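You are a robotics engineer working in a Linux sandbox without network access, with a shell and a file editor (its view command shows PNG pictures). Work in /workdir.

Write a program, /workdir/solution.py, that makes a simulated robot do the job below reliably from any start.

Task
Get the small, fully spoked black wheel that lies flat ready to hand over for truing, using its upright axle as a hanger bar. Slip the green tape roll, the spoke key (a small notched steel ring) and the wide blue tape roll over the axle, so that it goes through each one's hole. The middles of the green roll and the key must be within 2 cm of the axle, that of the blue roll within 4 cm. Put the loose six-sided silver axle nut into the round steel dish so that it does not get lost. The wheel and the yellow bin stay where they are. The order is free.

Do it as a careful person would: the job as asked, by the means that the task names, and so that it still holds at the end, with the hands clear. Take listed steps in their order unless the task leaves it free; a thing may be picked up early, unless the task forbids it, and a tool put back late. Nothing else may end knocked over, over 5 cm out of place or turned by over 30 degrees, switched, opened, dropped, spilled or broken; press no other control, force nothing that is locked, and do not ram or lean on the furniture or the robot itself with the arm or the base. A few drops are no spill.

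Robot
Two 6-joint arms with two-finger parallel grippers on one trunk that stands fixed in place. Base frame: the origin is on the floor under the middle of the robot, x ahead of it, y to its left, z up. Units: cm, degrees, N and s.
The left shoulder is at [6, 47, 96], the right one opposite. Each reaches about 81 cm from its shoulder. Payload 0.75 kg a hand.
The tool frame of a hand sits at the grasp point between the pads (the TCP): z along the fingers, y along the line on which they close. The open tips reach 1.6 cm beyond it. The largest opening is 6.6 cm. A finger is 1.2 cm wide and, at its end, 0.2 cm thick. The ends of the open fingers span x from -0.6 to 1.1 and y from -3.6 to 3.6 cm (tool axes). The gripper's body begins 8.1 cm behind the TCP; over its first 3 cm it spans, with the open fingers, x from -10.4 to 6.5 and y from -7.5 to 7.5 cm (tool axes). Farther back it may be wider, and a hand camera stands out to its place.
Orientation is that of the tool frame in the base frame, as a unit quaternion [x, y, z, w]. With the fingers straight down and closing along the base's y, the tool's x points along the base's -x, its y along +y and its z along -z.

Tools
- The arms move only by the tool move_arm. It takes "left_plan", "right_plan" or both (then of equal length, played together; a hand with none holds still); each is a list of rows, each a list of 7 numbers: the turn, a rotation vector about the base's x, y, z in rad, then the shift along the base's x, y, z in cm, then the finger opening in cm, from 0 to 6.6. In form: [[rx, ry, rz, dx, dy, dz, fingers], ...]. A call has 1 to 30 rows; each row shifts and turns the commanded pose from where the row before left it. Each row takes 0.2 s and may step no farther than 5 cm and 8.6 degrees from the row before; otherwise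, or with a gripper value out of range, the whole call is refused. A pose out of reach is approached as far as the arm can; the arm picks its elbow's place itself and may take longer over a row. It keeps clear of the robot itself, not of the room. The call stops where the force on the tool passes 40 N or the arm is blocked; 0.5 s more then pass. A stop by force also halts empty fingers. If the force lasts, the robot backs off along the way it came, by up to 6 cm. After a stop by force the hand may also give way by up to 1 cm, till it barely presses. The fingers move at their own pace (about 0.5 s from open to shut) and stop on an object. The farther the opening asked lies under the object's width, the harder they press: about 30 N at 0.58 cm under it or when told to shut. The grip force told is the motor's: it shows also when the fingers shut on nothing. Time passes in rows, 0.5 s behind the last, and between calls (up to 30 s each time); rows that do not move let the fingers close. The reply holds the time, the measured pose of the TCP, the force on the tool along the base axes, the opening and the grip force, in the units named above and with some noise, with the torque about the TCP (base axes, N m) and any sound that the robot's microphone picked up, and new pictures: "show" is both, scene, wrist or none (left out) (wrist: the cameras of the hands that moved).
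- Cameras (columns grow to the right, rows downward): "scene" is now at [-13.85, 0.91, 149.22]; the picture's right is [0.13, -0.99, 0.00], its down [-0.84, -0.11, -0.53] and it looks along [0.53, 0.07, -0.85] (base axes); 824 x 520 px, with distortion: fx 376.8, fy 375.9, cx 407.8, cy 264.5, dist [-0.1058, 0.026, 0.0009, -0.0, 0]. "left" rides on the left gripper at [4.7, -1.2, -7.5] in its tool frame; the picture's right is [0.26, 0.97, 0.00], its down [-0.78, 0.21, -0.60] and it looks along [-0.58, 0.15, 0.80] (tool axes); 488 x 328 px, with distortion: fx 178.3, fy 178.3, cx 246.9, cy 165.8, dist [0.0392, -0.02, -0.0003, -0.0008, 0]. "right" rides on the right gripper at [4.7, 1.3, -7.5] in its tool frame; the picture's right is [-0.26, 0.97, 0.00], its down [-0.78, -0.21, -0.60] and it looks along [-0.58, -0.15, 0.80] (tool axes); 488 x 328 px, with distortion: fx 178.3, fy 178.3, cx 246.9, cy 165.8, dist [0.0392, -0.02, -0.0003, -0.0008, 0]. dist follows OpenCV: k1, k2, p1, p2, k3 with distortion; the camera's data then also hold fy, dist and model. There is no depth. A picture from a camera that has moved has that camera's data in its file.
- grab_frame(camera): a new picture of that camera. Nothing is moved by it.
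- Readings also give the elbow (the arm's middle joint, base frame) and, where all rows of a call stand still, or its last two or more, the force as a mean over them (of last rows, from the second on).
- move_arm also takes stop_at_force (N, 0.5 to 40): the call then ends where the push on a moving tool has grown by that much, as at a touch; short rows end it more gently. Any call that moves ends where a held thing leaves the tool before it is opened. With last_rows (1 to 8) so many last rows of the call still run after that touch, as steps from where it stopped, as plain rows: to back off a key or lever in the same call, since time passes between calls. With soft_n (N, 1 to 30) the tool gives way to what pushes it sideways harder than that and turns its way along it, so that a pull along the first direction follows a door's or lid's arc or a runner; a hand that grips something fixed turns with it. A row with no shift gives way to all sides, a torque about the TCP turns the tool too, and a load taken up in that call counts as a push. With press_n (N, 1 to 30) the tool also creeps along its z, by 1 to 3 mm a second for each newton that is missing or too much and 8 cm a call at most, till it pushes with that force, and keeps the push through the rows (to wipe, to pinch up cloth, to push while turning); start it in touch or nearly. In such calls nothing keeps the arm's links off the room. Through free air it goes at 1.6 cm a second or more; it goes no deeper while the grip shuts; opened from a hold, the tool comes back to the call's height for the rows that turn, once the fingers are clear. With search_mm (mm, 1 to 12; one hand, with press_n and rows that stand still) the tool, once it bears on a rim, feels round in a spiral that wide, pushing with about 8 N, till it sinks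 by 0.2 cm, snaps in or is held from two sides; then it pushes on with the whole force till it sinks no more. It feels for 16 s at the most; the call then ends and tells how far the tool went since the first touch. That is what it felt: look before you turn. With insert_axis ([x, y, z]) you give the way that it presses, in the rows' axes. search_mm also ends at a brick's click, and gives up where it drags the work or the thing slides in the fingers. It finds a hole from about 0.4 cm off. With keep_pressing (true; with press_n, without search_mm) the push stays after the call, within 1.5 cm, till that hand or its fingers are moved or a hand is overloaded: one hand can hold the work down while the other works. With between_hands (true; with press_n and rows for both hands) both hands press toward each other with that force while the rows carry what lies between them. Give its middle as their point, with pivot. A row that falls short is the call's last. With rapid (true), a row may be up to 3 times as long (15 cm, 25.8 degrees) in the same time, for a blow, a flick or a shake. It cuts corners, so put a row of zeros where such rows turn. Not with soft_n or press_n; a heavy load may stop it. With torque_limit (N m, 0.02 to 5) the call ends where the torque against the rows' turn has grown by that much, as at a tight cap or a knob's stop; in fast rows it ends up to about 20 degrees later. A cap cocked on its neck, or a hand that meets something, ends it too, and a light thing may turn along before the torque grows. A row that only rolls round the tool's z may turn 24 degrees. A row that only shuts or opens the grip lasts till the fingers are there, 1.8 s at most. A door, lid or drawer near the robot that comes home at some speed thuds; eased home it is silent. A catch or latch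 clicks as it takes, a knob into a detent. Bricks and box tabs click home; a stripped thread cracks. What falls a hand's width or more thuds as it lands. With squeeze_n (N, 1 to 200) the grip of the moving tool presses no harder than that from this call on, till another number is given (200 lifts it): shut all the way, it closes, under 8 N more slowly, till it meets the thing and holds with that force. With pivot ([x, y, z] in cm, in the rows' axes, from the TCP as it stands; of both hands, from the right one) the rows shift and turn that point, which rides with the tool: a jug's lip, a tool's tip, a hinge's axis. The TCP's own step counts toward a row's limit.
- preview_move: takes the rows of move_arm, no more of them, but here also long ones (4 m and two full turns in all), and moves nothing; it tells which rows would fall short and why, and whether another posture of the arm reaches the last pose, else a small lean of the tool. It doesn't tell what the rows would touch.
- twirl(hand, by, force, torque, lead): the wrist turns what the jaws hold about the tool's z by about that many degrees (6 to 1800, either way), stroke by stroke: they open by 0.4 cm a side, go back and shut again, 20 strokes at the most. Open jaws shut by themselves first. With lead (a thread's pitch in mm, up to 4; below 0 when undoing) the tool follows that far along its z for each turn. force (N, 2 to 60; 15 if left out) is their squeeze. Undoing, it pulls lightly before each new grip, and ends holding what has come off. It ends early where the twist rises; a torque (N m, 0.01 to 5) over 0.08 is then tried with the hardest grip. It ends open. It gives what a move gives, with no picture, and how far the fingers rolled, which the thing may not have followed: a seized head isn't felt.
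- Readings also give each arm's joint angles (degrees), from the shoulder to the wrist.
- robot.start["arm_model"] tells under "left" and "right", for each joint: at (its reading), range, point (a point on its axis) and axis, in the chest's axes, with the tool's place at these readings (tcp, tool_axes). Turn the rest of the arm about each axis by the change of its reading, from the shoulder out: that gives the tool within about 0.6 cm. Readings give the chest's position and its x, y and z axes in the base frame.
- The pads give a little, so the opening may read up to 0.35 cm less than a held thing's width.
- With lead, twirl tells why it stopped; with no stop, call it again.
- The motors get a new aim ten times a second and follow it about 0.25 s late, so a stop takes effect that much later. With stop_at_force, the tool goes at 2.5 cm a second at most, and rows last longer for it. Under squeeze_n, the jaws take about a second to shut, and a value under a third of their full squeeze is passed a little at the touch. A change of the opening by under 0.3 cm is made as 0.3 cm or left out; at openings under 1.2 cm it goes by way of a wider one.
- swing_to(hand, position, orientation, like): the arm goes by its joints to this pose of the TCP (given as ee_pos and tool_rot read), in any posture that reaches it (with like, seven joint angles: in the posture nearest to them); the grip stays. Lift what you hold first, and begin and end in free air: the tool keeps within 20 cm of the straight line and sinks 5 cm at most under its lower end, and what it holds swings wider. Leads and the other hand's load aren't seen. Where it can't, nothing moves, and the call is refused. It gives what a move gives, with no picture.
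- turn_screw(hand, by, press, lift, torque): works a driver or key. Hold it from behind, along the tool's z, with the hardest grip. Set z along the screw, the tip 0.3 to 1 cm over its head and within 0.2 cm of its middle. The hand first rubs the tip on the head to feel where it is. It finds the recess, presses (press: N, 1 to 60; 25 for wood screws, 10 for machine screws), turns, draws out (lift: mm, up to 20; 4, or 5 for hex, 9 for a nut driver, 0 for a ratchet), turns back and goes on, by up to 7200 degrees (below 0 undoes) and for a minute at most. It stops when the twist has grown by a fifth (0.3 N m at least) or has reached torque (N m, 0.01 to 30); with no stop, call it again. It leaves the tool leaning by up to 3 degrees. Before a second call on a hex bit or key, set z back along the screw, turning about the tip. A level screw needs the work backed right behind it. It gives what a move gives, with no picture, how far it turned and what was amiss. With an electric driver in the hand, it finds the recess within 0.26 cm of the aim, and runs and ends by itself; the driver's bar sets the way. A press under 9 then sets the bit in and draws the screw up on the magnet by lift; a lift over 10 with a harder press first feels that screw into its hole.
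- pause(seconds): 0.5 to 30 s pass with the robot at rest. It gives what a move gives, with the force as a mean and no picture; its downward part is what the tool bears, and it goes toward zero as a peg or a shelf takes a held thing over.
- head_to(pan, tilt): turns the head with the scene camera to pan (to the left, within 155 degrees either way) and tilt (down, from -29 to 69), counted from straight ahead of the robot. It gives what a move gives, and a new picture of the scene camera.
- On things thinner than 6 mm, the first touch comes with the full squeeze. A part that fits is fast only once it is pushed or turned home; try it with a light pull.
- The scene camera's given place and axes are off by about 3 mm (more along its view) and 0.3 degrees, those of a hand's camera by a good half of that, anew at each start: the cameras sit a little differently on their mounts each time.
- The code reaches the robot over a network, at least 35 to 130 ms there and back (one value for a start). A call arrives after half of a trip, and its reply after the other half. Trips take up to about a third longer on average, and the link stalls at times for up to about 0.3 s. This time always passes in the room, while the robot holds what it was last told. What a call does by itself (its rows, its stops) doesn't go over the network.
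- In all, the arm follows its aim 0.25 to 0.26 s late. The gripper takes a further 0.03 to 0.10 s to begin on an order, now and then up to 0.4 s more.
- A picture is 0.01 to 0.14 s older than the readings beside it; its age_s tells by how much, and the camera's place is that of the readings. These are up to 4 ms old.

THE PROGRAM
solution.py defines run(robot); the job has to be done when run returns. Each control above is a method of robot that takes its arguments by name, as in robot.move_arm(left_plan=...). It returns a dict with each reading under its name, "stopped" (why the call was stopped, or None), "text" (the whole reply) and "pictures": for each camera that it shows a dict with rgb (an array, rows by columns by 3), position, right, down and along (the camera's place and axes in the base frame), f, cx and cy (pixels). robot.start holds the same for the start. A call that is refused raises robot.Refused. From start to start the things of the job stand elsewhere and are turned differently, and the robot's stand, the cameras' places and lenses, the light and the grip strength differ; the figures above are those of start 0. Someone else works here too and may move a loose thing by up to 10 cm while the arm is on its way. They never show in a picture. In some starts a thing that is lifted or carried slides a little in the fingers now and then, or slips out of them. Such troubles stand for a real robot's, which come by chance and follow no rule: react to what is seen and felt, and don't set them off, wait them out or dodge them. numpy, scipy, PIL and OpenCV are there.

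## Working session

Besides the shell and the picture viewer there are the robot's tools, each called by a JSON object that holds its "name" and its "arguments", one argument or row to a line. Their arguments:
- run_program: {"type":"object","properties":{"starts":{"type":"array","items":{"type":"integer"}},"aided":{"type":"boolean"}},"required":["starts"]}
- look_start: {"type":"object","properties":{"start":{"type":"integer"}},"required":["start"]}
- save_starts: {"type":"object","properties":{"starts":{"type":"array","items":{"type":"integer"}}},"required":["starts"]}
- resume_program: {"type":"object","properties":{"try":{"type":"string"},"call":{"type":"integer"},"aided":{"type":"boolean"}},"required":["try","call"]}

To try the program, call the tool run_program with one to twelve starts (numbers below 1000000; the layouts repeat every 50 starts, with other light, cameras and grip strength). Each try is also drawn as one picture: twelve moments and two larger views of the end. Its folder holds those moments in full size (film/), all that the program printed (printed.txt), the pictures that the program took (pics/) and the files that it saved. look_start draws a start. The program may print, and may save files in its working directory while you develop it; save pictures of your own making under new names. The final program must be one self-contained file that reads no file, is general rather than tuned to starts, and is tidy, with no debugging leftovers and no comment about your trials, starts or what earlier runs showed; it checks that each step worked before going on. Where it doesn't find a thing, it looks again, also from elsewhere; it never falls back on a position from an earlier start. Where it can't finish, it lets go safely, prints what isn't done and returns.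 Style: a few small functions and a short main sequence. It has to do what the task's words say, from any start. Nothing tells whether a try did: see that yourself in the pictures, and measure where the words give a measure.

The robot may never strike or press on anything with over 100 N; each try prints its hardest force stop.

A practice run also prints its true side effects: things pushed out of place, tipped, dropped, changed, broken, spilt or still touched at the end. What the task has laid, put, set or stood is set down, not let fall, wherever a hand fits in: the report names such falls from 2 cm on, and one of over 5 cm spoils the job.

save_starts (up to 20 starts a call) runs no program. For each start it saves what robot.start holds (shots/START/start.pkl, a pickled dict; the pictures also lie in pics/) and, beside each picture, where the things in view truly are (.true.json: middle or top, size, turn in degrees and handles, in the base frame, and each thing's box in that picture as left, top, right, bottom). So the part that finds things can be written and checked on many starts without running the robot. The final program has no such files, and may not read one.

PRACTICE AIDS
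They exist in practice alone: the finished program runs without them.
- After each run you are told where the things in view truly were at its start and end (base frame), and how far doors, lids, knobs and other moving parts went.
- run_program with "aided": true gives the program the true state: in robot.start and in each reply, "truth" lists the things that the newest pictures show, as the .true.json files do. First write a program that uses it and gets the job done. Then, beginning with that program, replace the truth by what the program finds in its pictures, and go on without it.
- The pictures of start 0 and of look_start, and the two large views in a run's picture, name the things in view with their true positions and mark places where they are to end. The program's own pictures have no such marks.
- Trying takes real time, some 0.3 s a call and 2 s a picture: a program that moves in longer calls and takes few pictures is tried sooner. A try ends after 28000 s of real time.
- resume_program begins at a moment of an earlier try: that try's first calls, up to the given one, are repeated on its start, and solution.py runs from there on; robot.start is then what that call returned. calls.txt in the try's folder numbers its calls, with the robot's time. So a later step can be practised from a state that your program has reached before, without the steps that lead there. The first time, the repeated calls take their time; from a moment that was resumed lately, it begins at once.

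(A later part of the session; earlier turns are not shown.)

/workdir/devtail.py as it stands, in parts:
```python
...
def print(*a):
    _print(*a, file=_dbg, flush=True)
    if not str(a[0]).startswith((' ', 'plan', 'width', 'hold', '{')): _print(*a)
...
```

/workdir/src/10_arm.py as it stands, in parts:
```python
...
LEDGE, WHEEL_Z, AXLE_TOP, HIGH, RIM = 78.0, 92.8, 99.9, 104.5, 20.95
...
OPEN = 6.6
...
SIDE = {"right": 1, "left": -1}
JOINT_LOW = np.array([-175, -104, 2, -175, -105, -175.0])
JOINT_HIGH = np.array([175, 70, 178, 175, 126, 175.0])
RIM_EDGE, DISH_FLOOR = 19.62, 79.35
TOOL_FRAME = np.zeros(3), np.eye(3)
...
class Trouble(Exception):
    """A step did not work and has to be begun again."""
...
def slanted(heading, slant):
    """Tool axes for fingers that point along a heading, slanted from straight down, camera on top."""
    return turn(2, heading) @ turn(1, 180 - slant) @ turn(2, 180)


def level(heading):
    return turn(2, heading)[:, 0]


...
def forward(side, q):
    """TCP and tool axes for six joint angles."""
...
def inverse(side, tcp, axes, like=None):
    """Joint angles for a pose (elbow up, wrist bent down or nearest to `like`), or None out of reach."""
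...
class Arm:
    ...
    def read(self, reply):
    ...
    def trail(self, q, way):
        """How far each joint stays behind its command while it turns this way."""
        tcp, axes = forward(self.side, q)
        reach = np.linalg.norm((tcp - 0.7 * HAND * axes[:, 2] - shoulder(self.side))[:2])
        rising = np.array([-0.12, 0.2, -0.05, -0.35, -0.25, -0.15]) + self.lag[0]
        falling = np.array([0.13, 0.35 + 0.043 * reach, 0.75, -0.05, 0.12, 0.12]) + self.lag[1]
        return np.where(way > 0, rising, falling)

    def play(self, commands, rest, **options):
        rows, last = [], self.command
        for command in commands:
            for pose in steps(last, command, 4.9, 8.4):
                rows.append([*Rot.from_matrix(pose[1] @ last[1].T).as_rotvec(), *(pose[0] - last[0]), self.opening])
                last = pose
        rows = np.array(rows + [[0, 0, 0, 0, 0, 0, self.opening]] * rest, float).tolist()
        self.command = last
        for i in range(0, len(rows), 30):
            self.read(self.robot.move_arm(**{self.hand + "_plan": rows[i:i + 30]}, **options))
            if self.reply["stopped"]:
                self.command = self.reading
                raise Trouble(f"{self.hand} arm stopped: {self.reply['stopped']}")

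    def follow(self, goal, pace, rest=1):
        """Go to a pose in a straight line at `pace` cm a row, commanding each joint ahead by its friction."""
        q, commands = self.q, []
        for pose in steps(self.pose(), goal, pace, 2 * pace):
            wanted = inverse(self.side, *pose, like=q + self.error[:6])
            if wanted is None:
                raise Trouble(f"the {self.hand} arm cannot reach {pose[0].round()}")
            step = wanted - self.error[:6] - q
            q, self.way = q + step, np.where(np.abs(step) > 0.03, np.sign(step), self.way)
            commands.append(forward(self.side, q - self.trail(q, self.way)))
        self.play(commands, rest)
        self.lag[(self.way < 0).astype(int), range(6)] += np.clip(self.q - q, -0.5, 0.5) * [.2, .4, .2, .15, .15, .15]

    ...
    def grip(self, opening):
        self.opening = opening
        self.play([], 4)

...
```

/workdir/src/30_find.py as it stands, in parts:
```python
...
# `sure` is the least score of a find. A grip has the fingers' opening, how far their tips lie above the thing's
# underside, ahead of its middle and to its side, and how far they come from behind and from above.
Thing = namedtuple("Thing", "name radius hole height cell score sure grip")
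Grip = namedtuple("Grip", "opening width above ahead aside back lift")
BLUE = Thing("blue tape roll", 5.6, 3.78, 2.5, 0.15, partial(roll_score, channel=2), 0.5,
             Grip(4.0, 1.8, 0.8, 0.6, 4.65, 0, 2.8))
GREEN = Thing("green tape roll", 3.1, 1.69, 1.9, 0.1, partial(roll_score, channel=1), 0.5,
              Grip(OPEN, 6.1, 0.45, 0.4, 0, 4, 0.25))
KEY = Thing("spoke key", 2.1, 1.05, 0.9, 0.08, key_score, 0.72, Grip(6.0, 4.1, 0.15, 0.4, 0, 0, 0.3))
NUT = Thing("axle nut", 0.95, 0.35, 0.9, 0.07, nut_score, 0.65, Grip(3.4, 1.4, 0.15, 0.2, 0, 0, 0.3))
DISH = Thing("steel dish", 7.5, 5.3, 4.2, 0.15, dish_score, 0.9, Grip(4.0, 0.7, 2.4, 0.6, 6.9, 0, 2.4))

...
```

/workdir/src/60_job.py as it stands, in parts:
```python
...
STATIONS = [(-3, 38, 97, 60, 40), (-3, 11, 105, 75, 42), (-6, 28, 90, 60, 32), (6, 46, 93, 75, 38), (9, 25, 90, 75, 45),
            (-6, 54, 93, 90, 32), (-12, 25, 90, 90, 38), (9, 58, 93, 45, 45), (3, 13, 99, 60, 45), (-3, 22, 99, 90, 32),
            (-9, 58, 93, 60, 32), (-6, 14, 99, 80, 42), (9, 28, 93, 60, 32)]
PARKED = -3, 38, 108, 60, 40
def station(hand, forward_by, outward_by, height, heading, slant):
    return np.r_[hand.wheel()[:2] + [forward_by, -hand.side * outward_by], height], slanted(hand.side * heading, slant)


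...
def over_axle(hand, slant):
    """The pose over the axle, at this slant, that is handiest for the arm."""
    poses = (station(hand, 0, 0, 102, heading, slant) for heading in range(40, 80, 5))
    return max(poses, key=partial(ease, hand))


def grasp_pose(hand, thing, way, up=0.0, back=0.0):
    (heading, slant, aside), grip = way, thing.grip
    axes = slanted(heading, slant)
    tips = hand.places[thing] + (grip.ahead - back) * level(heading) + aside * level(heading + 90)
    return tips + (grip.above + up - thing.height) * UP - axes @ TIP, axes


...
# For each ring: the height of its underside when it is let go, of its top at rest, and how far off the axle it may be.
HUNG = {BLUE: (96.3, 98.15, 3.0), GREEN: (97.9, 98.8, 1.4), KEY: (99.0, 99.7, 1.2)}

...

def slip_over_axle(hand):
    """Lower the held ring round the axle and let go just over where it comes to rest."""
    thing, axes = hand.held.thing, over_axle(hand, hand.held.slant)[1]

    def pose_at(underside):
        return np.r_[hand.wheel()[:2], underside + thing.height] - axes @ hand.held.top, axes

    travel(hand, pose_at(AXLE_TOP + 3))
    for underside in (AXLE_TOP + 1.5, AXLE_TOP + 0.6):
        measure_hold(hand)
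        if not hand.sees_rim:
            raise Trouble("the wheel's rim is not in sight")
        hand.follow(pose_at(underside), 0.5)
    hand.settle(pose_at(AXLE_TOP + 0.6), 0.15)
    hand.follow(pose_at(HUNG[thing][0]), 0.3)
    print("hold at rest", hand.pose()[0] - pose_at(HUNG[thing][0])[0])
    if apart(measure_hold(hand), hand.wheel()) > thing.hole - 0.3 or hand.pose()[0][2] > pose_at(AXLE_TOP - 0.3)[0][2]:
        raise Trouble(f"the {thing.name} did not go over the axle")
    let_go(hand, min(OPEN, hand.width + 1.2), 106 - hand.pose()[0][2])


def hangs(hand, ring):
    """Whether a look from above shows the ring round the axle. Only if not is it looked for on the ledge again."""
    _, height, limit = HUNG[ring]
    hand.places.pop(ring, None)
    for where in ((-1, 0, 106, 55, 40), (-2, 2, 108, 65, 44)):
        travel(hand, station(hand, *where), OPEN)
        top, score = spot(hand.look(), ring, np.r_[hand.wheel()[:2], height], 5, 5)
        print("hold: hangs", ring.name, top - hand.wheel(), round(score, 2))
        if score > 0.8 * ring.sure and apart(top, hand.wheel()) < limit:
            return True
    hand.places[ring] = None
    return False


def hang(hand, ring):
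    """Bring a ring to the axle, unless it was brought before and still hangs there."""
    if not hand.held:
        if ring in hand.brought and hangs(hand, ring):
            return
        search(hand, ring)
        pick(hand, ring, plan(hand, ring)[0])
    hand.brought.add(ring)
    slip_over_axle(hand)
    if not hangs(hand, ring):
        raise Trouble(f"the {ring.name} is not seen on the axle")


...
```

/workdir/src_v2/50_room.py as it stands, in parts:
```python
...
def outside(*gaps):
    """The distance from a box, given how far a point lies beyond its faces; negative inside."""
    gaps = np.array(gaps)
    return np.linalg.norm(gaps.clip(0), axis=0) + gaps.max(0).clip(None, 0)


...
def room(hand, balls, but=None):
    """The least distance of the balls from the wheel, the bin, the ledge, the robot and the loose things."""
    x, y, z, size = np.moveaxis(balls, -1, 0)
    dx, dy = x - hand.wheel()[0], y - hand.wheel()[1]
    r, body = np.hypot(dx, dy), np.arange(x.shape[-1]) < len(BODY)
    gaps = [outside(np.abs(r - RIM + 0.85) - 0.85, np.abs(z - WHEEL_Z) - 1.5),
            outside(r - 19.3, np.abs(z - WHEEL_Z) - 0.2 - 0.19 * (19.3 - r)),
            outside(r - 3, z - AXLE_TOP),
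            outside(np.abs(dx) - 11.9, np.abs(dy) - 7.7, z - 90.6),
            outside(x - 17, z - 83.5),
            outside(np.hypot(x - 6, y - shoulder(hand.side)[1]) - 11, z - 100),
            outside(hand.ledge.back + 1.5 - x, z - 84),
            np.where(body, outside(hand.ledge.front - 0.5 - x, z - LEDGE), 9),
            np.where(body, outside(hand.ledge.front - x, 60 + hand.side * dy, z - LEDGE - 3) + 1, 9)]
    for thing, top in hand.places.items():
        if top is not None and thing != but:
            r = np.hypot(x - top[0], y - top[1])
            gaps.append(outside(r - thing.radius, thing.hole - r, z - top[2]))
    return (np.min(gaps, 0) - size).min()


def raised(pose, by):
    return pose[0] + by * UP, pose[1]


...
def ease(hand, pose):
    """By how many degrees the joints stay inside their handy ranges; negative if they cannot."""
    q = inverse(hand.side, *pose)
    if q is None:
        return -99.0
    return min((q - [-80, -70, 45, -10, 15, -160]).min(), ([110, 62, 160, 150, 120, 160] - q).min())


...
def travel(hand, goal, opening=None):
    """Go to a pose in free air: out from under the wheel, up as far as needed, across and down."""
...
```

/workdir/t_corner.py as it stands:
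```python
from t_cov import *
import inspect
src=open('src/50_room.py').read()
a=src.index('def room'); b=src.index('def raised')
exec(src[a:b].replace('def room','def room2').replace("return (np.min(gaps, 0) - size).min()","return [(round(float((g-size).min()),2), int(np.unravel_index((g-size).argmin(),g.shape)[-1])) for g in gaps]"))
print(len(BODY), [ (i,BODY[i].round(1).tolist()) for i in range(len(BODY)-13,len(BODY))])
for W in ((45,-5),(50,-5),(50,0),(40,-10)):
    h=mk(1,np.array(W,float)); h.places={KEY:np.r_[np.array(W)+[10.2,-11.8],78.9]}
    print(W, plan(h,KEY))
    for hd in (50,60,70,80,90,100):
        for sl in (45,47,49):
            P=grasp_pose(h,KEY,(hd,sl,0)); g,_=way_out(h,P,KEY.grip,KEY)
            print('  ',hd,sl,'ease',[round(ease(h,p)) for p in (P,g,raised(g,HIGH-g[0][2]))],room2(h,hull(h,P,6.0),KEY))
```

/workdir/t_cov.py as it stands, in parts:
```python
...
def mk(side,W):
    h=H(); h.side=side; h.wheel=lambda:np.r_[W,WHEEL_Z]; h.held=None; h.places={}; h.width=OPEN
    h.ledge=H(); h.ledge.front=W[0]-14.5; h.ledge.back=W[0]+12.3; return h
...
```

```bash
cd /workdir && cp -r src src_v3 && python3 - <<'E'
import re
def sub(f,a,b):
    s=open(f).read(); assert s.count(a)==1,(f,a,s.count(a)); open(f,'w').write(s.replace(a,b))
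A='src/10_arm.py'
sub(A,"""JOINT_LOW = np.array([-175, -104, 2, -175, -105, -175.0])
JOINT_HIGH = np.array([175, 70, 178, 175, 126, 175.0])
""","""JOINT_LOW, JOINT_HIGH = np.array([[-170, -100, 20, -170, -100, -168], [170, 68, 172, 170, 123, 168]])
""")
sub(A,"""                raise Trouble(f"{self.hand} arm stopped: {self.reply['stopped']}")
""","""                raise Trouble(f"{self.hand} arm stopped: {self.reply['stopped']}")
            if "out of reach" in self.reply["text"]:
                self.command = forward(self.side, self.q - self.trail(self.q, self.way))
                raise Trouble(f"the {self.hand} arm fell short")
""")
sub(A,"step = wanted - self.error[:6] - q","step = np.clip(wanted - self.error[:6], JOINT_LOW, JOINT_HIGH) - q")
F='src/30_find.py'
sub(F,"""# underside, ahead of its middle and to its side, and how far they come from behind and from above.""","""# underside, ahead of its middle and to its side, how far they come from behind and from above, and their lean.""")
sub(F,'''"opening width above ahead aside back lift")''','''"opening width above ahead aside back lift lean", defaults=[0])''')
sub(F,"Grip(4.0, 1.8, 0.8, 0.6, 4.65, 0, 2.8)","Grip(4.0, 1.9, 0.3, 1.1, 4.6, 0, 3.3)")
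sub(F,"Grip(OPEN, 6.1, 0.45, 0.4, 0, 4, 0.25)","Grip(OPEN, 6.1, 0.15, 0.2, 0, 4, 0.35)")
sub(F,"Grip(6.0, 4.1, 0.15, 0.4, 0, 0, 0.3)","Grip(5.8, 4.1, 0.1, 0.2, 0, 0, 0.35)")
sub(F,"Grip(4.0, 0.7, 2.4, 0.6, 6.9, 0, 2.4)","Grip(4.0, 0.5, 2.4, 0.8, 6.35, 0, 2.6, 26)")
R='src/50_room.py'
sub(R,"""            outside(hand.ledge.back + 1.5 - x, z - 84),
""","""            outside(hand.ledge.back + 1.5 - x, 27 - np.abs(dy), z - 84),
            outside(hand.ledge.back + 1.5 - x, z - LEDGE),
""")
J='src/60_job.py'
sub(J,"""    axes = slanted(heading, slant)
    tips = hand""","""    axes = Rot.from_rotvec(-np.sign(aside) * grip.lean * level(heading), degrees=True).as_matrix() @ slanted(heading, slant)
    tips = hand""")
sub(J,"HUNG = {BLUE: (96.3, 98.15, 3.0), GREEN: (97.9, 98.8, 1.4)","HUNG = {BLUE: (96.7, 98.15, 3.0), GREEN: (98.2, 98.8, 1.4)")
sub(J,"""    for where in ((-1, 0, 106, 55, 40), (-2, 2, 108, 65, 44)):
        travel(hand, station(hand, *where), OPEN)
""","""    for slant, up in ((42, 4), (46, 6)):
        travel(hand, raised(over_axle(hand, slant), up), OPEN)
""")
sub(J,"""    hand.brought.add(ring)
    slip_over_axle""","""    slip_over_axle""")
sub(J,"""    travel(hand, pose_at(AXLE_TOP + 3))
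""","""    travel(hand, pose_at(AXLE_TOP + 3))
    hand.brought.add(thing)
""")
E
./build.sh; cat > t_axle.py <<'E'
from t_cov import *
for x in (40,45,50):
  for y in (0,-5,-10):
    h=mk(1,np.array([x,y],float)); o=[]
    for s,u in ((42,4),(46,6)):
        P=raised(over_axle(h,s),u); o.append((round(ease(h,P)),inverse(1,*P).round().tolist()))
    print(x,y,o,[s for s in range(31,52,2) if ease(h,over_axle(h,s))>8], [round(min(ease(mk(sd,np.array([x,y],float)),station(mk(sd,np.array([x,y],float)),*st)) for sd in (1,-1))) for st in STATIONS+[PARKED]])
E
python3 t_axle.py; python3 t_corner.py | grep "^("
```

```text
1110 solution.py
40 0 [(16, [48.0, 20.0, 73.0, 23.0, 51.0, 144.0]), (18, [48.0, 18.0, 74.0, 26.0, 49.0, 142.0])] [31, 33, 35, 37, 39, 41, 43, 45, 47, 49, 51] [27, 31, 14, 49, 32, 37, 19, 44, 14, 44, 31, 26, 29, 44]
40 -5 [(23, [44.0, 13.0, 83.0, 27.0, 50.0, 137.0]), (25, [43.0, 11.0, 84.0, 31.0, 48.0, 135.0])] [31, 33, 35, 37, 39, 41, 43, 45, 47, 49, 51] [27, 23, 10, 46, 28, 35, 17, 39, 13, 42, 25, 23, 26, 43]
40 -10 [(30, [38.0, 6.0, 92.0, 31.0, 50.0, 130.0]), (33, [37.0, 5.0, 92.0, 35.0, 50.0, 127.0])] [31, 33, 35, 37, 39, 41, 43, 45, 47, 49, 51] [23, 15, 8, 43, 25, 32, 16, 33, 7, 40, 20, 22, 25, 33]
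45 0 [(15, [44.0, 28.0, 60.0, 24.0, 57.0, 142.0]), (16, [43.0, 26.0, 61.0, 28.0, 55.0, 140.0])] [33, 35, 37, 39, 41, 43, 45, 47, 49, 51] [37, 34, 17, 41, 34, 38, 29, 39, 19, 43, 39, 30, 33, 48]
45 -5 [(25, [39.0, 20.0, 72.0, 28.0, 55.0, 135.0]), (28, [39.0, 18.0, 73.0, 32.0, 54.0, 132.0])] [31, 33, 35, 37, 39, 41, 43, 45, 47, 49, 51] [31, 27, 13, 39, 32, 36, 26, 35, 18, 42, 33, 28, 31, 45]
45 -10 [(33, [34.0, 14.0, 81.0, 32.0, 55.0, 127.0]), (35, [33.0, 12.0, 82.0, 36.0, 54.0, 125.0])] [31, 33, 35, 37, 39, 41, 43, 45, 47, 49, 51] [26, 19, 12, 35, 29, 32, 24, 30, 12, 40, 28, 27, 29, 36]
50 0 [(3, [42.0, 35.0, 48.0, 18.0, 59.0, 153.0]), (2, [41.0, 34.0, 47.0, 24.0, 59.0, 145.0])] [41, 43, 45, 47, 49, 51] [38, 35, 20, 33, 25, 39, 35, 32, 24, 42, 45, 35, 32, 48]
50 -5 [(15, [37.0, 28.0, 60.0, 26.0, 58.0, 140.0]), (17, [36.0, 26.0, 62.0, 29.0, 56.0, 138.0])] [31, 33, 35, 37, 39, 41, 43, 45, 47, 49, 51] [33, 26, 18, 30, 23, 35, 31, 27, 23, 36, 40, 33, 28, 46]
50 -10 [(26, [32.0, 21.0, 71.0, 30.0, 57.0, 132.0]), (24, [30.0, 21.0, 69.0, 36.0, 60.0, 125.0])] [31, 33, 35, 37, 39, 41, 43, 45, 47, 49, 51] [28, 14, 16, 25, 20, 30, 28, 19, 14, 29, 35, 32, 22, 38]
(45, -5) ((np.int64(80), 41, 0), np.float64(0.19453186147986123))
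(50, -5) ((np.int64(80), 41, 0), np.float64(0.19453186147986123))
(50, 0) ((np.int64(70), 47, 0), np.float64(0.15724979973160202))
(40, -10) ((np.int64(80), 41, 0), np.float64(0.19453186147986123))
```

```bash
cd /workdir && python3 - <<'E'
def sub(f,a,b):
    s=open(f).read(); assert s.count(a)==1,(f,a,s.count(a)); open(f,'w').write(s.replace(a,b))
sub('src/50_room.py',"""            outside(hand.ledge.back + 1.5 - x, z - LEDGE),
""","")
sub('src/60_job.py',"""    for slant, up in ((42, 4), (46, 6)):
        travel(hand, raised(over_axle(hand, slant), up), OPEN)
""","""    for slant, shift in ((42, [-2, -1, 4]), (46, [-2, -3, 6])):
        tcp, axes = over_axle(hand, slant)
        travel(hand, (tcp + shift, axes), OPEN)
""")
E
./build.sh; python3 t_corner.py | grep "^("
```

```text
1110 solution.py
(45, -5) ((np.int64(80), 41, 0), np.float64(0.19453186147986123))
(50, -5) ((np.int64(80), 41, 0), np.float64(0.19453186147986123))
(50, 0) ((np.int64(70), 47, 0), np.float64(0.15724979973160202))
(40, -10) ((np.int64(80), 41, 0), np.float64(0.19453186147986123))
```

{"name": "run_program", "arguments": {
  "starts": [24,36,60,80,61,31,32,33,34,35,37,38],
  "aided": true
}}

```text
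start 24: the program ran to its end; ended at 305 s after 178 calls; force stops 0; side effects: none; picture: runs/023_start24/film.png
truly, at the start (base frame, cm): front axle nut middle [50.7, 7.5, 78.4], turned -147.0 degrees; steel parts dish middle [42.8, 21.2, 80.1], turned -97.0 degrees; insulating tape middle [41.3, -40.7, 78.9], turned 20.0 degrees; small laced wheel middle [45.0, -5.0, 92.8], turned -90.0 degrees; spoke key middle [51.0, -36.2, 78.4], turned -169.0 degrees; masking tape middle [45.0, -60.4, 79.2], turned -90.0 degrees; parts bin middle [45.0, -5.0, 84.2], turned -90.0 degrees
truly, at the end (base frame, cm): front axle nut middle [42.2, 19.6, 79.8], turned -152.0 degrees; steel parts dish middle [42.4, 21.2, 80.1], turned -98.0 degrees; insulating tape middle [45.0, -4.5, 97.8], turned 37.0 degrees; small laced wheel middle [45.0, -5.0, 92.8], turned -90.0 degrees; spoke key middle [45.2, -4.5, 99.3], turned -148.0 degrees; masking tape middle [45.0, -4.8, 96.9], turned -72.0 degrees; reflector bag middle [63.3, -41.4, 81.1], turned -90.0 degrees; spanner middle [43.0, -70.0, 78.4], turned -8.0 degrees
done: the blue tape roll is on the axle
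done: the green tape roll is on the axle
done: the spoke key is on the axle
done: the right hand is clear
done: the nut is in the dish
done: the dish is in its place
done: the left hand is clear

start 36: the program ran to its end; ended at 354 s after 211 calls; force stops 0; side effects: none; picture: runs/023_start36/film.png
truly, at the start (base frame, cm): front axle nut middle [44.0, 16.1, 78.4], turned 156.0 degrees; steel parts dish middle [44.8, 26.7, 80.1], turned -88.0 degrees; insulating tape middle [36.7, -30.2, 78.9], turned 54.0 degrees; small laced wheel middle [45.0, 0.0, 92.8], turned -90.0 degrees; spoke key middle [51.9, -23.2, 78.4], turned 40.0 degrees; masking tape middle [45.0, -48.0, 79.2], turned -90.0 degrees; parts bin middle [45.0, 0.0, 84.2], turned -90.0 degrees
truly, at the end (base frame, cm): front axle nut middle [46.1, 25.6, 79.8], turned 163.0 degrees; steel parts dish middle [44.9, 26.9, 80.1], turned -83.0 degrees; insulating tape middle [45.2, 0.6, 98.0], turned 54.0 degrees; small laced wheel middle [45.0, 0.0, 92.8], turned -90.0 degrees; spoke key middle [45.2, 0.6, 99.4], turned 75.0 degrees; masking tape middle [44.9, 0.5, 96.9], turned -59.0 degrees; reflector bag middle [63.2, -36.4, 81.1], turned -90.0 degrees; spanner middle [43.0, -65.0, 78.4], turned -8.0 degrees
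again: the green tape roll is not where it was
again: right arm stopped: stopped in row 8 (right hand): the held thing left the tool; the commanded pose is now the measured one
again: the spoke key did not go over the axle
done: the blue tape roll is on the axle
done: the green tape roll is on the axle
done: the spoke key is on the axle
done: the right hand is clear
done: the nut is in the dish
done: the dish is in its place
done: the left hand is clear

start 60: the program ran to its end; ended at 237 s after 140 calls; force stops 0; side effects: none; picture: runs/023_start60/film.png
truly, at the start (base frame, cm): front axle nut middle [39.3, 41.0, 78.4], turned -78.0 degrees; steel parts dish middle [50.5, 62.0, 80.1], turned -2.0 degrees; insulating tape middle [35.4, -18.3, 78.9], turned 55.0 degrees; small laced wheel middle [45.0, -5.0, 92.8], turned -90.0 degrees; spoke key middle [54.9, -17.4, 78.4], turned 66.0 degrees; masking tape middle [41.7, -42.9, 79.2], turned -45.0 degrees; parts bin middle [45.0, -5.0, 84.2], turned -90.0 degrees
truly, at the end (base frame, cm): front axle nut middle [51.0, 60.3, 79.8], turned -93.0 degrees; steel parts dish middle [50.5, 62.0, 80.1], turned -2.0 degrees; insulating tape middle [44.6, -5.0, 97.8], turned 60.0 degrees; small laced wheel middle [45.0, -5.0, 92.8], turned -90.0 degrees; spoke key middle [44.4, -5.0, 99.2], turned 70.0 degrees; masking tape middle [44.8, -4.7, 96.9], turned -27.0 degrees; reflector bag middle [63.3, -41.4, 81.1], turned -90.0 degrees; spanner middle [43.0, -70.0, 78.4], turned -8.0 degrees
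done: the blue tape roll is on the axle
done: the green tape roll is on the axle
done: the spoke key is on the axle
done: the right hand is clear
done: the nut is in the dish
done: the dish is in its place
done: the left hand is clear

start 80: the program ran to its end; ended at 256 s after 151 calls; force stops 0; side effects: none; picture: runs/023_start80/film.png
truly, at the start (base frame, cm): front axle nut middle [55.4, 33.3, 78.4], turned 53.0 degrees; steel parts dish middle [45.8, 59.9, 80.1], turned -135.0 degrees; insulating tape middle [38.2, -20.1, 78.9], turned 119.0 degrees; small laced wheel middle [50.0, -5.0, 92.8], turned -90.0 degrees; spoke key middle [60.2, -16.8, 78.4], turned -92.0 degrees; masking tape middle [49.3, -42.7, 79.2], turned -82.0 degrees; parts bin middle [50.0, -5.0, 84.2], turned -90.0 degrees
truly, at the end (base frame, cm): front axle nut middle [46.6, 58.4, 79.8], turned 61.0 degrees; steel parts dish middle [45.8, 59.9, 80.1], turned -135.0 degrees; insulating tape middle [49.9, -5.2, 97.8], turned 128.0 degrees; small laced wheel middle [50.0, -5.0, 92.8], turned -90.0 degrees; spoke key middle [50.0, -5.4, 99.3], turned -92.0 degrees; masking tape middle [49.9, -4.9, 96.9], turned -70.0 degrees; reflector bag middle [68.3, -41.4, 81.1], turned -90.0 degrees; spanner middle [48.0, -70.0, 78.4], turned -8.0 degrees
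truly, parts that move: bleed button slides from 0 (shut) to 4 (open) mm: -0 at the start, -0 to -0 on the way, -0 at the end
again: the blue tape roll is not where it was
done: the blue tape roll is on the axle
done: the green tape roll is on the axle
done: the spoke key is on the axle
done: the right hand is clear
done: the nut is in the dish
done: the dish is in its place
done: the left hand is clear

start 61: the program ran to its end; ended at 272 s after 165 calls; force stops 0; side effects: none; picture: runs/023_start61/film.png
truly, at the start (base frame, cm): front axle nut middle [45.3, 42.4, 78.4], turned 25.0 degrees; steel parts dish middle [46.9, 65.1, 80.1], turned -96.0 degrees; insulating tape middle [36.1, -17.4, 78.9], turned 165.0 degrees; small laced wheel middle [45.0, 0.0, 92.8], turned -90.0 degrees; spoke key middle [52.5, -18.6, 78.4], turned -66.0 degrees; masking tape middle [47.6, -39.8, 79.2], turned -84.0 degrees; parts bin middle [45.0, 0.0, 84.2], turned -90.0 degrees
truly, at the end (base frame, cm): front axle nut middle [47.4, 63.8, 79.8], turned 0.0 degrees; steel parts dish middle [46.9, 65.1, 80.1], turned -96.0 degrees; insulating tape middle [45.0, 0.4, 97.9], turned 150.0 degrees; small laced wheel middle [45.0, 0.0, 92.8], turned -90.0 degrees; spoke key middle [45.0, 0.6, 99.3], turned -61.0 degrees; masking tape middle [45.0, 0.1, 96.9], turned -67.0 degrees; reflector bag middle [63.3, -36.4, 81.1], turned -90.0 degrees; spanner middle [43.0, -65.0, 78.4], turned -8.0 degrees
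again: right arm stopped: stopped in row 4 (right hand): the held thing left the tool; the commanded pose is now the measured one
again: the spoke key is not where it was
done: the blue tape roll is on the axle
done: the green tape roll is on the axle
done: the spoke key is on the axle
done: the right hand is clear
done: the nut is in the dish
done: the dish is in its place
done: the left hand is clear

start 31: the program ran to its end; ended at 242 s after 150 calls; force stops 0; side effects: none; picture: runs/023_start31/film.png
truly, at the start (base frame, cm): front axle nut middle [54.7, 28.6, 78.4], turned -131.0 degrees; steel parts dish middle [43.9, 58.1, 80.1], turned -25.0 degrees; insulating tape middle [34.1, -21.1, 78.9], turned 94.0 degrees; small laced wheel middle [45.0, -5.0, 92.8], turned -90.0 degrees; spoke key middle [54.9, -24.8, 78.4], turned 27.0 degrees; masking tape middle [38.0, -34.9, 79.2], turned 174.0 degrees; parts bin middle [45.0, -5.0, 84.2], turned -90.0 degrees
truly, at the end (base frame, cm): front axle nut middle [44.6, 56.5, 79.8], turned -120.0 degrees; steel parts dish middle [43.9, 58.1, 80.1], turned -25.0 degrees; insulating tape middle [45.0, -4.8, 97.9], turned 109.0 degrees; small laced wheel middle [45.0, -5.0, 92.8], turned -90.0 degrees; spoke key middle [45.0, -4.8, 99.3], turned 45.0 degrees; masking tape middle [45.0, -4.9, 96.9], turned -172.0 degrees; reflector bag middle [63.2, -41.4, 81.1], turned -90.0 degrees; spanner middle [43.0, -70.0, 78.4], turned -8.0 degrees
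truly, parts that move: bleed button slides from 0 (shut) to 4 (open) mm: -0 at the start, -0 to -0 on the way, -0 at the end
again: the blue tape roll is not where it was
done: the blue tape roll is on the axle
done: the green tape roll is on the axle
done: the spoke key is on the axle
done: the right hand is clear
done: the nut is in the dish
done: the dish is in its place
done: the left hand is clear

start 32: the program ran to its end; ended at 228 s after 140 calls; force stops 0; side effects: none; picture: runs/023_start32/film.png
truly, at the start (base frame, cm): front axle nut middle [60.7, 32.9, 78.4], turned -117.0 degrees; steel parts dish middle [46.4, 41.9, 80.1], turned 165.0 degrees; insulating tape middle [39.4, -32.6, 78.9], turned -126.0 degrees; small laced wheel middle [50.0, -5.0, 92.8], turned -90.0 degrees; spoke key middle [41.8, -43.4, 78.4], turned -59.0 degrees; masking tape middle [50.0, -54.8, 79.2], turned -90.0 degrees; parts bin middle [50.0, -5.0, 84.2], turned -90.0 degrees
truly, at the end (base frame, cm): front axle nut middle [47.4, 40.3, 79.8], turned -147.0 degrees; steel parts dish middle [46.4, 41.9, 80.1], turned 165.0 degrees; insulating tape middle [49.8, -5.0, 97.9], turned -153.0 degrees; small laced wheel middle [50.0, -5.0, 92.8], turned -90.0 degrees; spoke key middle [49.7, -4.9, 99.3], turned -49.0 degrees; masking tape middle [49.7, -4.9, 96.9], turned -62.0 degrees; reflector bag middle [68.3, -41.4, 81.1], turned -90.0 degrees; spanner middle [48.0, -70.0, 78.4], turned -8.0 degrees
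done: the blue tape roll is on the axle
done: the green tape roll is on the axle
done: the spoke key is on the axle
done: the right hand is clear
done: the nut is in the dish
done: the dish is in its place
done: the left hand is clear

start 33: the program ran to its end; ended at 274 s after 163 calls; force stops 0; side effects: none; picture: runs/023_start33/film.png
truly, at the start (base frame, cm): front axle nut middle [39.1, 36.5, 78.4], turned -3.0 degrees; steel parts dish middle [53.2, 54.4, 80.1], turned 161.0 degrees; insulating tape middle [35.0, -34.9, 78.9], turned 147.0 degrees; small laced wheel middle [45.0, -5.0, 92.8], turned -90.0 degrees; spoke key middle [53.7, -19.7, 78.4], turned 53.0 degrees; masking tape middle [49.7, -39.0, 79.2], turned -85.0 degrees; parts bin middle [45.0, -5.0, 84.2], turned -90.0 degrees
truly, at the end (base frame, cm): front axle nut middle [53.7, 52.9, 79.8], turned 0.0 degrees; steel parts dish middle [53.2, 54.4, 80.1], turned 161.0 degrees; insulating tape middle [45.3, -4.8, 97.8], turned 149.0 degrees; small laced wheel middle [45.0, -5.0, 92.8], turned -90.0 degrees; spoke key middle [45.5, -4.7, 99.2], turned 65.0 degrees; masking tape middle [45.2, -4.7, 96.9], turned -68.0 degrees; reflector bag middle [63.2, -41.4, 81.1], turned -90.0 degrees; spanner middle [43.0, -70.0, 78.4], turned -8.0 degrees
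again: the green tape roll is not where it was
done: the blue tape roll is on the axle
done: the green tape roll is on the axle
done: the spoke key is on the axle
done: the right hand is clear
done: the nut is in the dish
done: the dish is in its place
done: the left hand is clear

start 34: the program ran to its end; ended at 223 s after 140 calls; force stops 0; side effects: none; picture: runs/023_start34/film.png
truly, at the start (base frame, cm): front axle nut middle [39.1, 15.3, 78.4], turned -117.0 degrees; steel parts dish middle [42.5, 38.0, 80.1], turned 177.0 degrees; insulating tape middle [28.9, -38.2, 78.9], turned -49.0 degrees; small laced wheel middle [40.0, -5.0, 92.8], turned -90.0 degrees; spoke key middle [45.6, -48.9, 78.4], turned 54.0 degrees; masking tape middle [40.0, -59.8, 79.2], turned -90.0 degrees; parts bin middle [40.0, -5.0, 84.2], turned -90.0 degrees; reflector bag middle [58.2, -41.4, 81.1], turned -90.0 degrees
truly, at the end (base frame, cm): front axle nut middle [43.3, 37.0, 79.8], turned -122.0 degrees; steel parts dish middle [42.5, 38.0, 80.1], turned 177.0 degrees; insulating tape middle [40.0, -4.7, 97.9], turned -61.0 degrees; small laced wheel middle [40.0, -5.0, 92.8], turned -90.0 degrees; spoke key middle [40.1, -4.5, 99.3], turned 70.0 degrees; masking tape middle [39.8, -5.0, 96.9], turned -70.0 degrees; reflector bag middle [58.2, -41.4, 81.1], turned -90.0 degrees; spanner middle [38.0, -70.0, 78.4], turned -8.0 degrees
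done: the blue tape roll is on the axle
done: the green tape roll is on the axle
done: the spoke key is on the axle
done: the right hand is clear
done: the nut is in the dish
done: the dish is in its place
done: the left hand is clear

start 35: the program ran to its end; ended at 224 s after 133 calls; force stops 0; side effects: none; picture: runs/023_start35/film.png
truly, at the start (base frame, cm): front axle nut middle [50.4, 25.0, 78.4], turned 2.0 degrees; steel parts dish middle [34.2, 28.8, 80.1], turned -85.0 degrees; insulating tape middle [31.4, -30.2, 78.9], turned -105.0 degrees; small laced wheel middle [40.0, -5.0, 92.8], turned -90.0 degrees; spoke key middle [44.8, -27.1, 78.4], turned -53.0 degrees; masking tape middle [40.9, -47.8, 79.2], turned 80.0 degrees; parts bin middle [40.0, -5.0, 84.2], turned -90.0 degrees
truly, at the end (base frame, cm): front axle nut middle [34.4, 27.1, 79.8], turned -27.0 degrees; steel parts dish middle [34.2, 28.8, 80.1], turned -85.0 degrees; insulating tape middle [39.6, -5.0, 97.7], turned -119.0 degrees; small laced wheel middle [40.0, -5.0, 92.8], turned -90.0 degrees; spoke key middle [39.4, -5.0, 99.2], turned -61.0 degrees; masking tape middle [39.9, -5.1, 96.9], turned 94.0 degrees; reflector bag middle [58.2, -41.4, 81.1], turned -90.0 degrees; spanner middle [38.0, -70.0, 78.4], turned -8.0 degrees
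done: the blue tape roll is on the axle
done: the green tape roll is on the axle
done: the spoke key is on the axle
done: the right hand is clear
done: the nut is in the dish
done: the dish is in its place
done: the left hand is clear

start 37: the program ran to its end; ended at 215 s after 130 calls; force stops 0; side effects: none; picture: runs/023_start37/film.png
truly, at the start (base frame, cm): front axle nut middle [36.2, 29.7, 78.4], turned 139.0 degrees; steel parts dish middle [34.7, 47.4, 80.1], turned -127.0 degrees; insulating tape middle [34.9, -31.8, 78.9], turned -175.0 degrees; small laced wheel middle [40.0, -5.0, 92.8], turned -90.0 degrees; spoke key middle [49.1, -42.7, 78.4], turned 160.0 degrees; masking tape middle [36.1, -48.9, 79.2], turned -174.0 degrees; parts bin middle [40.0, -5.0, 84.2], turned -90.0 degrees; reflector bag middle [58.3, -41.4, 81.1], turned -90.0 degrees
truly, at the end (base frame, cm): front axle nut middle [35.7, 46.1, 79.8], turned -151.0 degrees; steel parts dish middle [34.7, 47.4, 80.1], turned -127.0 degrees; insulating tape middle [40.3, -4.8, 97.8], turned -176.0 degrees; small laced wheel middle [40.0, -5.0, 92.8], turned -90.0 degrees; spoke key middle [40.4, -4.6, 99.2], turned -170.0 degrees; masking tape middle [40.0, -4.9, 96.9], turned -164.0 degrees; reflector bag middle [58.3, -41.4, 81.1], turned -90.0 degrees; spanner middle [38.0, -70.0, 78.4], turned -8.0 degrees
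done: the blue tape roll is on the axle
done: the green tape roll is on the axle
done: the spoke key is on the axle
done: the right hand is clear
done: the nut is in the dish
done: the dish is in its place
done: the left hand is clear

start 38: the program ran to its end; ended at 258 s after 162 calls; force stops 0; side effects: none; picture: runs/023_start38/film.png
truly, at the start (base frame, cm): front axle nut middle [35.5, 16.4, 78.4], turned -9.0 degrees; steel parts dish middle [38.4, 33.6, 80.1], turned 171.0 degrees; insulating tape middle [41.2, -48.5, 78.9], turned 2.0 degrees; small laced wheel middle [40.0, -10.0, 92.8], turned -90.0 degrees; spoke key middle [37.6, -39.5, 78.4], turned 85.0 degrees; masking tape middle [40.0, -59.1, 79.2], turned -90.0 degrees; reflector bag middle [58.2, -46.4, 81.1], turned -90.0 degrees; parts bin middle [40.0, -10.0, 84.2], turned -90.0 degrees; nipple tray middle [40.5, 77.0, 78.8], turned -90.0 degrees
truly, at the end (base frame, cm): front axle nut middle [38.9, 31.8, 79.8], turned -8.0 degrees; steel parts dish middle [38.4, 33.6, 80.1], turned 171.0 degrees; insulating tape middle [39.5, -9.9, 97.8], turned 26.0 degrees; small laced wheel middle [40.0, -10.0, 92.8], turned -90.0 degrees; spoke key middle [39.5, -9.6, 99.3], turned 99.0 degrees; masking tape middle [39.7, -9.6, 96.9], turned -58.0 degrees; reflector bag middle [58.2, -46.4, 81.1], turned -90.0 degrees; spanner middle [38.0, -75.0, 78.4], turned -8.0 degrees
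again: the green tape roll is not where it was
again: right arm stopped: stopped in row 5 (right hand): the held thing left the tool; the commanded pose is now the measured one
done: the blue tape roll is on the axle
done: the green tape roll is on the axle
done: the spoke key is on the axle
done: the right hand is clear
done: the nut is in the dish
done: the dish is in its place
done: the left hand is clear
```

```bash
cd /workdir; for s in 36 33 38 61; do echo "== $s"; grep -B5 -A1 "^again" runs/023_start$s/dbg.txt | cut -c1-235; done; for d in runs/023_start*; do echo "$d $(grep -h '^width' $d/dbg.txt | sed 's/width //' | tr -s ' ' | tr '\n' ' ') | $(grep -h 'hold at rest' $d/dbg.txt | sed 's/hold at rest//' | tr -s ' '| tr '\n' ' ')"; done | cut -c6-280
```

```text
== 36
       true W [45.  0.] {'green': ([-8.3, -30.2, 78.9], 0, 54.0), 'key': ([6.9, -23.2, 78.4], 0, 40.0), 'blue': ([-0.1, 0.5, 96.9], 1, -59.0)}
  look 12 r t=82 tcp-W [ -9.9  -34.8   81.32] w 6.61 F 7 ledge (28, 27, 0.06, 0.05) rim None {}
       true W [45.  0.] {'green': ([-6.7, -22.8, 78.9], 0, 50.0), 'key': ([6.9, -23.2, 78.4], 0, 40.0), 'blue': ([-0.1, 0.5, 96.9], 1, -59.0)}
  look 13 r t=85 tcp-W [ -9.95 -34.75  79.8 ] w 6.61 F 7 ledge (21, 18, 0.08, 0.07) rim None {}
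       true W [45.  0.] {'green': ([-6.7, -22.8, 78.9], 0, 50.0), 'key': ([6.9, -23.2, 78.4], 0, 40.0), 'blue': ([-0.1, 0.5, 96.9], 1, -59.0)}
again: the green tape roll is not where it was
  look 14 r t=90 tcp-W [ -2.41 -37.44  96.93] w 6.61 F 11 ledge (70, 65, 0.13, 0.04) rim None {'green': [-6.7, -22.8, 79.9], 'key': [6.8, -23.2, 78.9]}
--
       true W [45.  0.] {'green': ([0.0, 0.6, 97.8], 22, 52.0), 'key': ([6.9, -23.2, 78.4], 0, 40.0), 'blue': ([-0.1, 0.5, 96.9], 1, -59.0)}
  look 26 r t=149 tcp-W [  6.63 -23.92  79.83] w 5.81 F 13 ledge (7, 6, 0.09, 0.09) rim None {'key': [6.9, -23.2, 78.9]}
       true W [45.  0.] {'green': ([0.0, 0.6, 97.8], 22, 52.0), 'key': ([6.9, -23.2, 78.4], 0, 40.0), 'blue': ([-0.1, 0.5, 96.9], 1, -59.0)}
width 4.07 [ 0.09 -0.01  0.11]
  !! call 90 stopped in row 8 (right hand): the held thing left the tool; the commanded pose is now the measured one | ['heard: thud']
again: right arm stopped: stopped in row 8 (right hand): the held thing left the tool; the commanded pose is now the measured one
  look 27 r t=164 tcp-W [ -3.95 -38.15  98.08] w 6.57 F 6 ledge (76, 71, 0.09, 0.04) rim None {'key': [1.7, -21.9, 78.9]}
--
hold at rest [ 0.13 -0.13  0.72]
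  look 34 r t=203 tcp-W [ -0.05  -0.85 101.23] w 3.88 F 21 ledge (0, 0, 0) rim 49 {}
       held est [  0.16  -0.17 100.2 ]
       true W [45.  0.] {'green': ([-0.1, 0.7, 97.9], 18, 53.0), 'key': ([0.2, -0.2, 100.2], 180, 74.0), 'blue': ([-0.1, 0.5, 96.9], 1, -59.0)}
hold 1.17 (array([ 0.02, -0.03,  0.02]), array([0., 0., 1.]))
again: the spoke key did not go over the axle
  look 35 r t=205 tcp-W [  0.14  -0.89 104.67] w 3.88 F 8 ledge (0, 0, 0) rim 90 {}
== 33
       true W [45. -5.] {'green': ([-10.0, -29.9, 78.9], 0, 147.0), 'key': ([8.7, -14.7, 78.4], 0, 53.0), 'blue': ([0.2, 0.3, 96.9], 1, -68.0)}
  look 14 r t=94 tcp-W [-11.13 -34.65  81.38] w 6.6 F 7 ledge (17, 12, 0.11, 0.08) rim None {}
       true W [45. -5.] {'green': ([-7.5, -22.1, 78.9], 0, 145.0), 'key': ([8.7, -14.7, 78.4], 0, 53.0), 'blue': ([0.2, 0.3, 96.9], 1, -68.0)}
  look 15 r t=97 tcp-W [-11.27 -34.5   79.8 ] w 6.6 F 5 ledge (8, 5, 0.1, 0.08) rim None {}
       true W [45. -5.] {'green': ([-7.5, -22.1, 78.9], 0, 145.0), 'key': ([8.7, -14.7, 78.4], 0, 53.0), 'blue': ([0.2, 0.3, 96.9], 1, -68.0)}
again: the green tape roll is not where it was
  look 16 r t=102 tcp-W [ -2.21 -38.59  97.15] w 6.6 F 11 ledge (69, 67, 0.15, 0.05) rim None {'green': [-7.3, -22.1, 79.9], 'key': [8.7, -14.5, 78.9]}
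== 38
       true W [ 40. -10.] {'green': ([1.2, -38.5, 78.9], 0, 2.0), 'key': ([-2.4, -29.5, 78.4], 0, 85.0), 'blue': ([-0.3, 0.4, 96.9], 1, -58.0)}
hold: hangs blue tape roll [-0.09  0.36  5.35] 0.91
plan green tape roll (np.int64(60), 37, 0) 3.02 [-2.   -3.46  0.35]
  look 11 r t=79 tcp-W [ -0.31 -42.35  86.18] w 6.61 F 6 ledge (55, 49, 0.35, 0.04) rim None {'green': [-6.5, -35.8, 79.9], 'key': [-2.0, -29.3, 78.9]}
       true W [ 40. -10.] {'green': ([-7.0, -36.0, 78.9], 0, 3.0), 'key': ([-2.4, -29.5, 78.4], 0, 85.0), 'blue': ([-0.3, 0.4, 96.9], 1, -58.0)}
again: the green tape roll is not where it was
plan green tape roll (np.int64(60), 37, 0) 3.02 [-2.   -3.46  0.35]
--
       true W [ 40. -10.] {'green': ([-0.6, 0.1, 97.8], 22, 23.0), 'key': ([-2.4, -29.5, 78.4], 0, 85.0), 'blue': ([-0.3, 0.4, 96.9], 1, -58.0)}
  look 23 r t=141 tcp-W [ -2.63 -29.86  79.6 ] w 5.81 F 14 ledge (20, 17, 0.08, 0.06) rim None {'key': [-2.2, -29.2, 78.9]}
       true W [ 40. -10.] {'green': ([-0.6, 0.1, 97.8], 22, 23.0), 'key': ([-2.4, -29.5, 78.4], 0, 85.0), 'blue': ([-0.3, 0.4, 96.9], 1, -58.0)}
width 4.07 [ 0.09 -0.13  0.03]
  !! call 89 stopped in row 5 (right hand): the held thing left the tool; the commanded pose is now the measured one | []
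again: right arm stopped: stopped in row 5 (right hand): the held thing left the tool; the commanded pose is now the measured one
  look 24 r t=154 tcp-W [ -2.15 -36.98  97.47] w 6.57 F 13 ledge (66, 58, 0.13, 0.03) rim None {'key': [-3.4, -28.4, 78.9]}
== 61
       true W [45.  0.] {'green': ([-8.9, -17.4, 78.9], 0, 165.0), 'key': ([7.5, -18.6, 78.4], 0, -66.0), 'blue': ([-0.4, 0.2, 96.9], 1, -68.0)}
  look 14 r t=89 tcp-W [ -9.18 -18.18  79.75] w 6.6 F 11 ledge (0, 0, 0) rim None {'green': [-9.0, -17.3, 79.9]}
       true W [45.  0.] {'green': ([-8.9, -17.4, 78.9], 0, 165.0), 'key': ([7.5, -18.6, 78.4], 0, -66.0), 'blue': ([-0.4, 0.2, 96.9], 1, -68.0)}
width 5.98 [ 0.07 -0.03  0.07]
  !! call 55 stopped in row 4 (right hand): the held thing left the tool; the commanded pose is now the measured one | []
again: right arm stopped: stopped in row 4 (right hand): the held thing left the tool; the commanded pose is now the measured one
  look 15 r t=105 tcp-W [ -2.06 -36.98  97.33] w 6.6 F 11 ledge (79, 73, 0.26, 0.04) rim None {'green': [-11.5, -22.8, 79.9], 'key': [7.4, -18.6, 78.9]}
--
       true W [45.  0.] {'green': ([0.5, 0.5, 97.8], 22, 148.0), 'key': ([7.5, -18.6, 78.4], 0, -66.0), 'blue': ([0.0, 0.1, 96.9], 0, -67.0)}
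hold: hangs green tape roll [0.5  0.39 6.  ] 0.61
plan spoke key (np.int64(90), 41, 0) 1.27 [ 0.   -4.    0.35]
  look 24 r t=160 tcp-W [  4.58 -24.83  86.15] w 6.6 F 5 ledge (21, 19, 0.09, 0.05) rim None {'key': [7.6, -18.7, 78.9]}
       true W [45.  0.] {'green': ([0.5, 0.5, 97.8], 22, 148.0), 'key': ([7.5, -18.6, 78.4], 0, -66.0), 'blue': ([0.0, 0.1, 96.9], 0, -67.0)}
again: the spoke key is not where it was
plan spoke key (np.int64(75), 45, 0) 0.64 [-1.55 -5.8   0.35]
023_start24 1.82 [ 0.02 0.08 -0.11] 5.97 [ 0.04 -0. 0.02] 3.91 [0.23 0. 0.17] 0.49 [ 0.06 0.07 -0.01] 1.22 [ 0.08 -0.06 0.07] 0.49 [ 0.08 0.1 -0.1 ]  |  [-0.02 -0.08 -0.06]  [-0.15 0.08 -0.16]  [0.15 0.05 0.39] 
023_start31 1.94 [-0.02 0.06 0.06] 6.08 [0.04 0.05 0.08] 4.07 [-0.02 0.08 0.16] 1.22 [ 0.27 -0.01 0.08]  |  [-0.01 -0.08 -0.29]  [-0.1 0.03 -0.01]  [ 0.03 -0.15 -0.04] 
023_start32 2.08 [-0.09 0.06 -0.05] 5.96 [0.05 0.05 0.08] 4.05 [-0. 0.06 0.12] 1.39 [0.17 0.07 0.16]  |  [-0.11 0.11 -0.09]  [-0.07 0.04 -0.32]  [ 0.03 -0.07 0.05] 
023_start33 1.98 [-0.02 0.06 0.02] 5.95 [-0.07 0.09 0.05] 4.03 [-0.07 0.09 0.15] 1.24 [ 0.1 -0.02 0.1 ]  |  [ 0.03 -0.03 -0.15]  [-0.14 -0.05 -0.12]  [0.02 0.01 0.03] 
023_start34 1.81 [ 0.07 -0.13 0.05] 6.0 [0.06 0.07 0.03] 3.97 [ 0.1 -0.14 0.11] 1.23 [ 0.14 -0.11 0.06]  |  [-0.03 -0.05 -0.31]  [-0.03 -0.03 -0.23]  [0.11 0.13 0.08] 
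023_start35 2.11 [0.02 0.08 0.02] 5.92 [-0.32 -0.03 0.01] 3.91 [0.1 0.08 0.13] 1.22 [ 0.07 -0.11 -0.03]  |  [-0.07 -0.12 -0.09]  [-0.11 -0.1 -0.14]  [-0.06 0.03 0.37] 
023_start36 1.98 [ 0.17 -0.06 -0.09] 6.08 [0.07 0.04 0.03] 4.07 [ 0.09 -0.01 0.11] 3.88 [-0.02 0.16 0.16] 0.34 [ 0. 0.13 -0.17] 1.37 [0.13 0.05 0.03] 0.23 [ 0.11 0.02 -0.2 ]  |  [-0.1 -0.01 0.17]  [-0.12 0.2 -0.07]  [ 0.13 -0.13 0.72]  [0. 0.19 0.31] 
023_start37 2.14 [ 0.15 -0.02 -0.01] 6.0 [0.02 0.01 0.04] 4.08 [ 0.04 -0.01 0.06] 1.39 [-0.13 0.05 0.03]  |  [-0.15 -0.14 -0.28]  [ 0.04 -0.03 -0.23]  [-0.05 0.12 0.08] 
023_start38 1.98 [ 0.02 -0.02 0.03] 6.08 [-0. -0.1 0.03] 4.07 [ 0.09 -0.13 0.03] 4.07 [-0.04 0.07 0.06] 1.37 [0.06 0.11 0.04]  |  [-0.15 0.19 -0.16]  [-0.28 -0.03 -0.11]  [0.14 0.06 0.14] 
023_start60 1.98 [ 0.12 -0.09 0.02] 5.96 [ 0.07 -0.09 0.05] 4.0 [ 0.08 -0.01 0.1 ] 1.39 [0.07 0.01 0.04]  |  [-0.07 -0.11 -0.31]  [-0.1 -0.04 -0.08]  [ 0.03 -0.09 0.21] 
023_start61 1.93 [ 0.08 -0.01 0.08] 5.98 [ 0.07 -0.03 0.07] 5.93 [0.01 0.03 0.03] 3.91 [0.14 0.13 0.1 ] 1.38 [ 0.08 -0.08 0.02]  |  [-0.28 -0.03 -0.32]  [ 0.2 0.04 -0.39]  [0.26 0.06 0.1 ] 
023_start80 1.9 [ 0.16 -0.04 0.1 ] 6.08 [0.06 0.04 0.09] 4.08 [0.19 0.23 0.24] 1.22 [ 0.11 -0.01 0.05]  |  [-0.12 0.11 -0.53]  [-0.25 0.15 -0.23]  [-0.11 0.01 -0.01] 
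```

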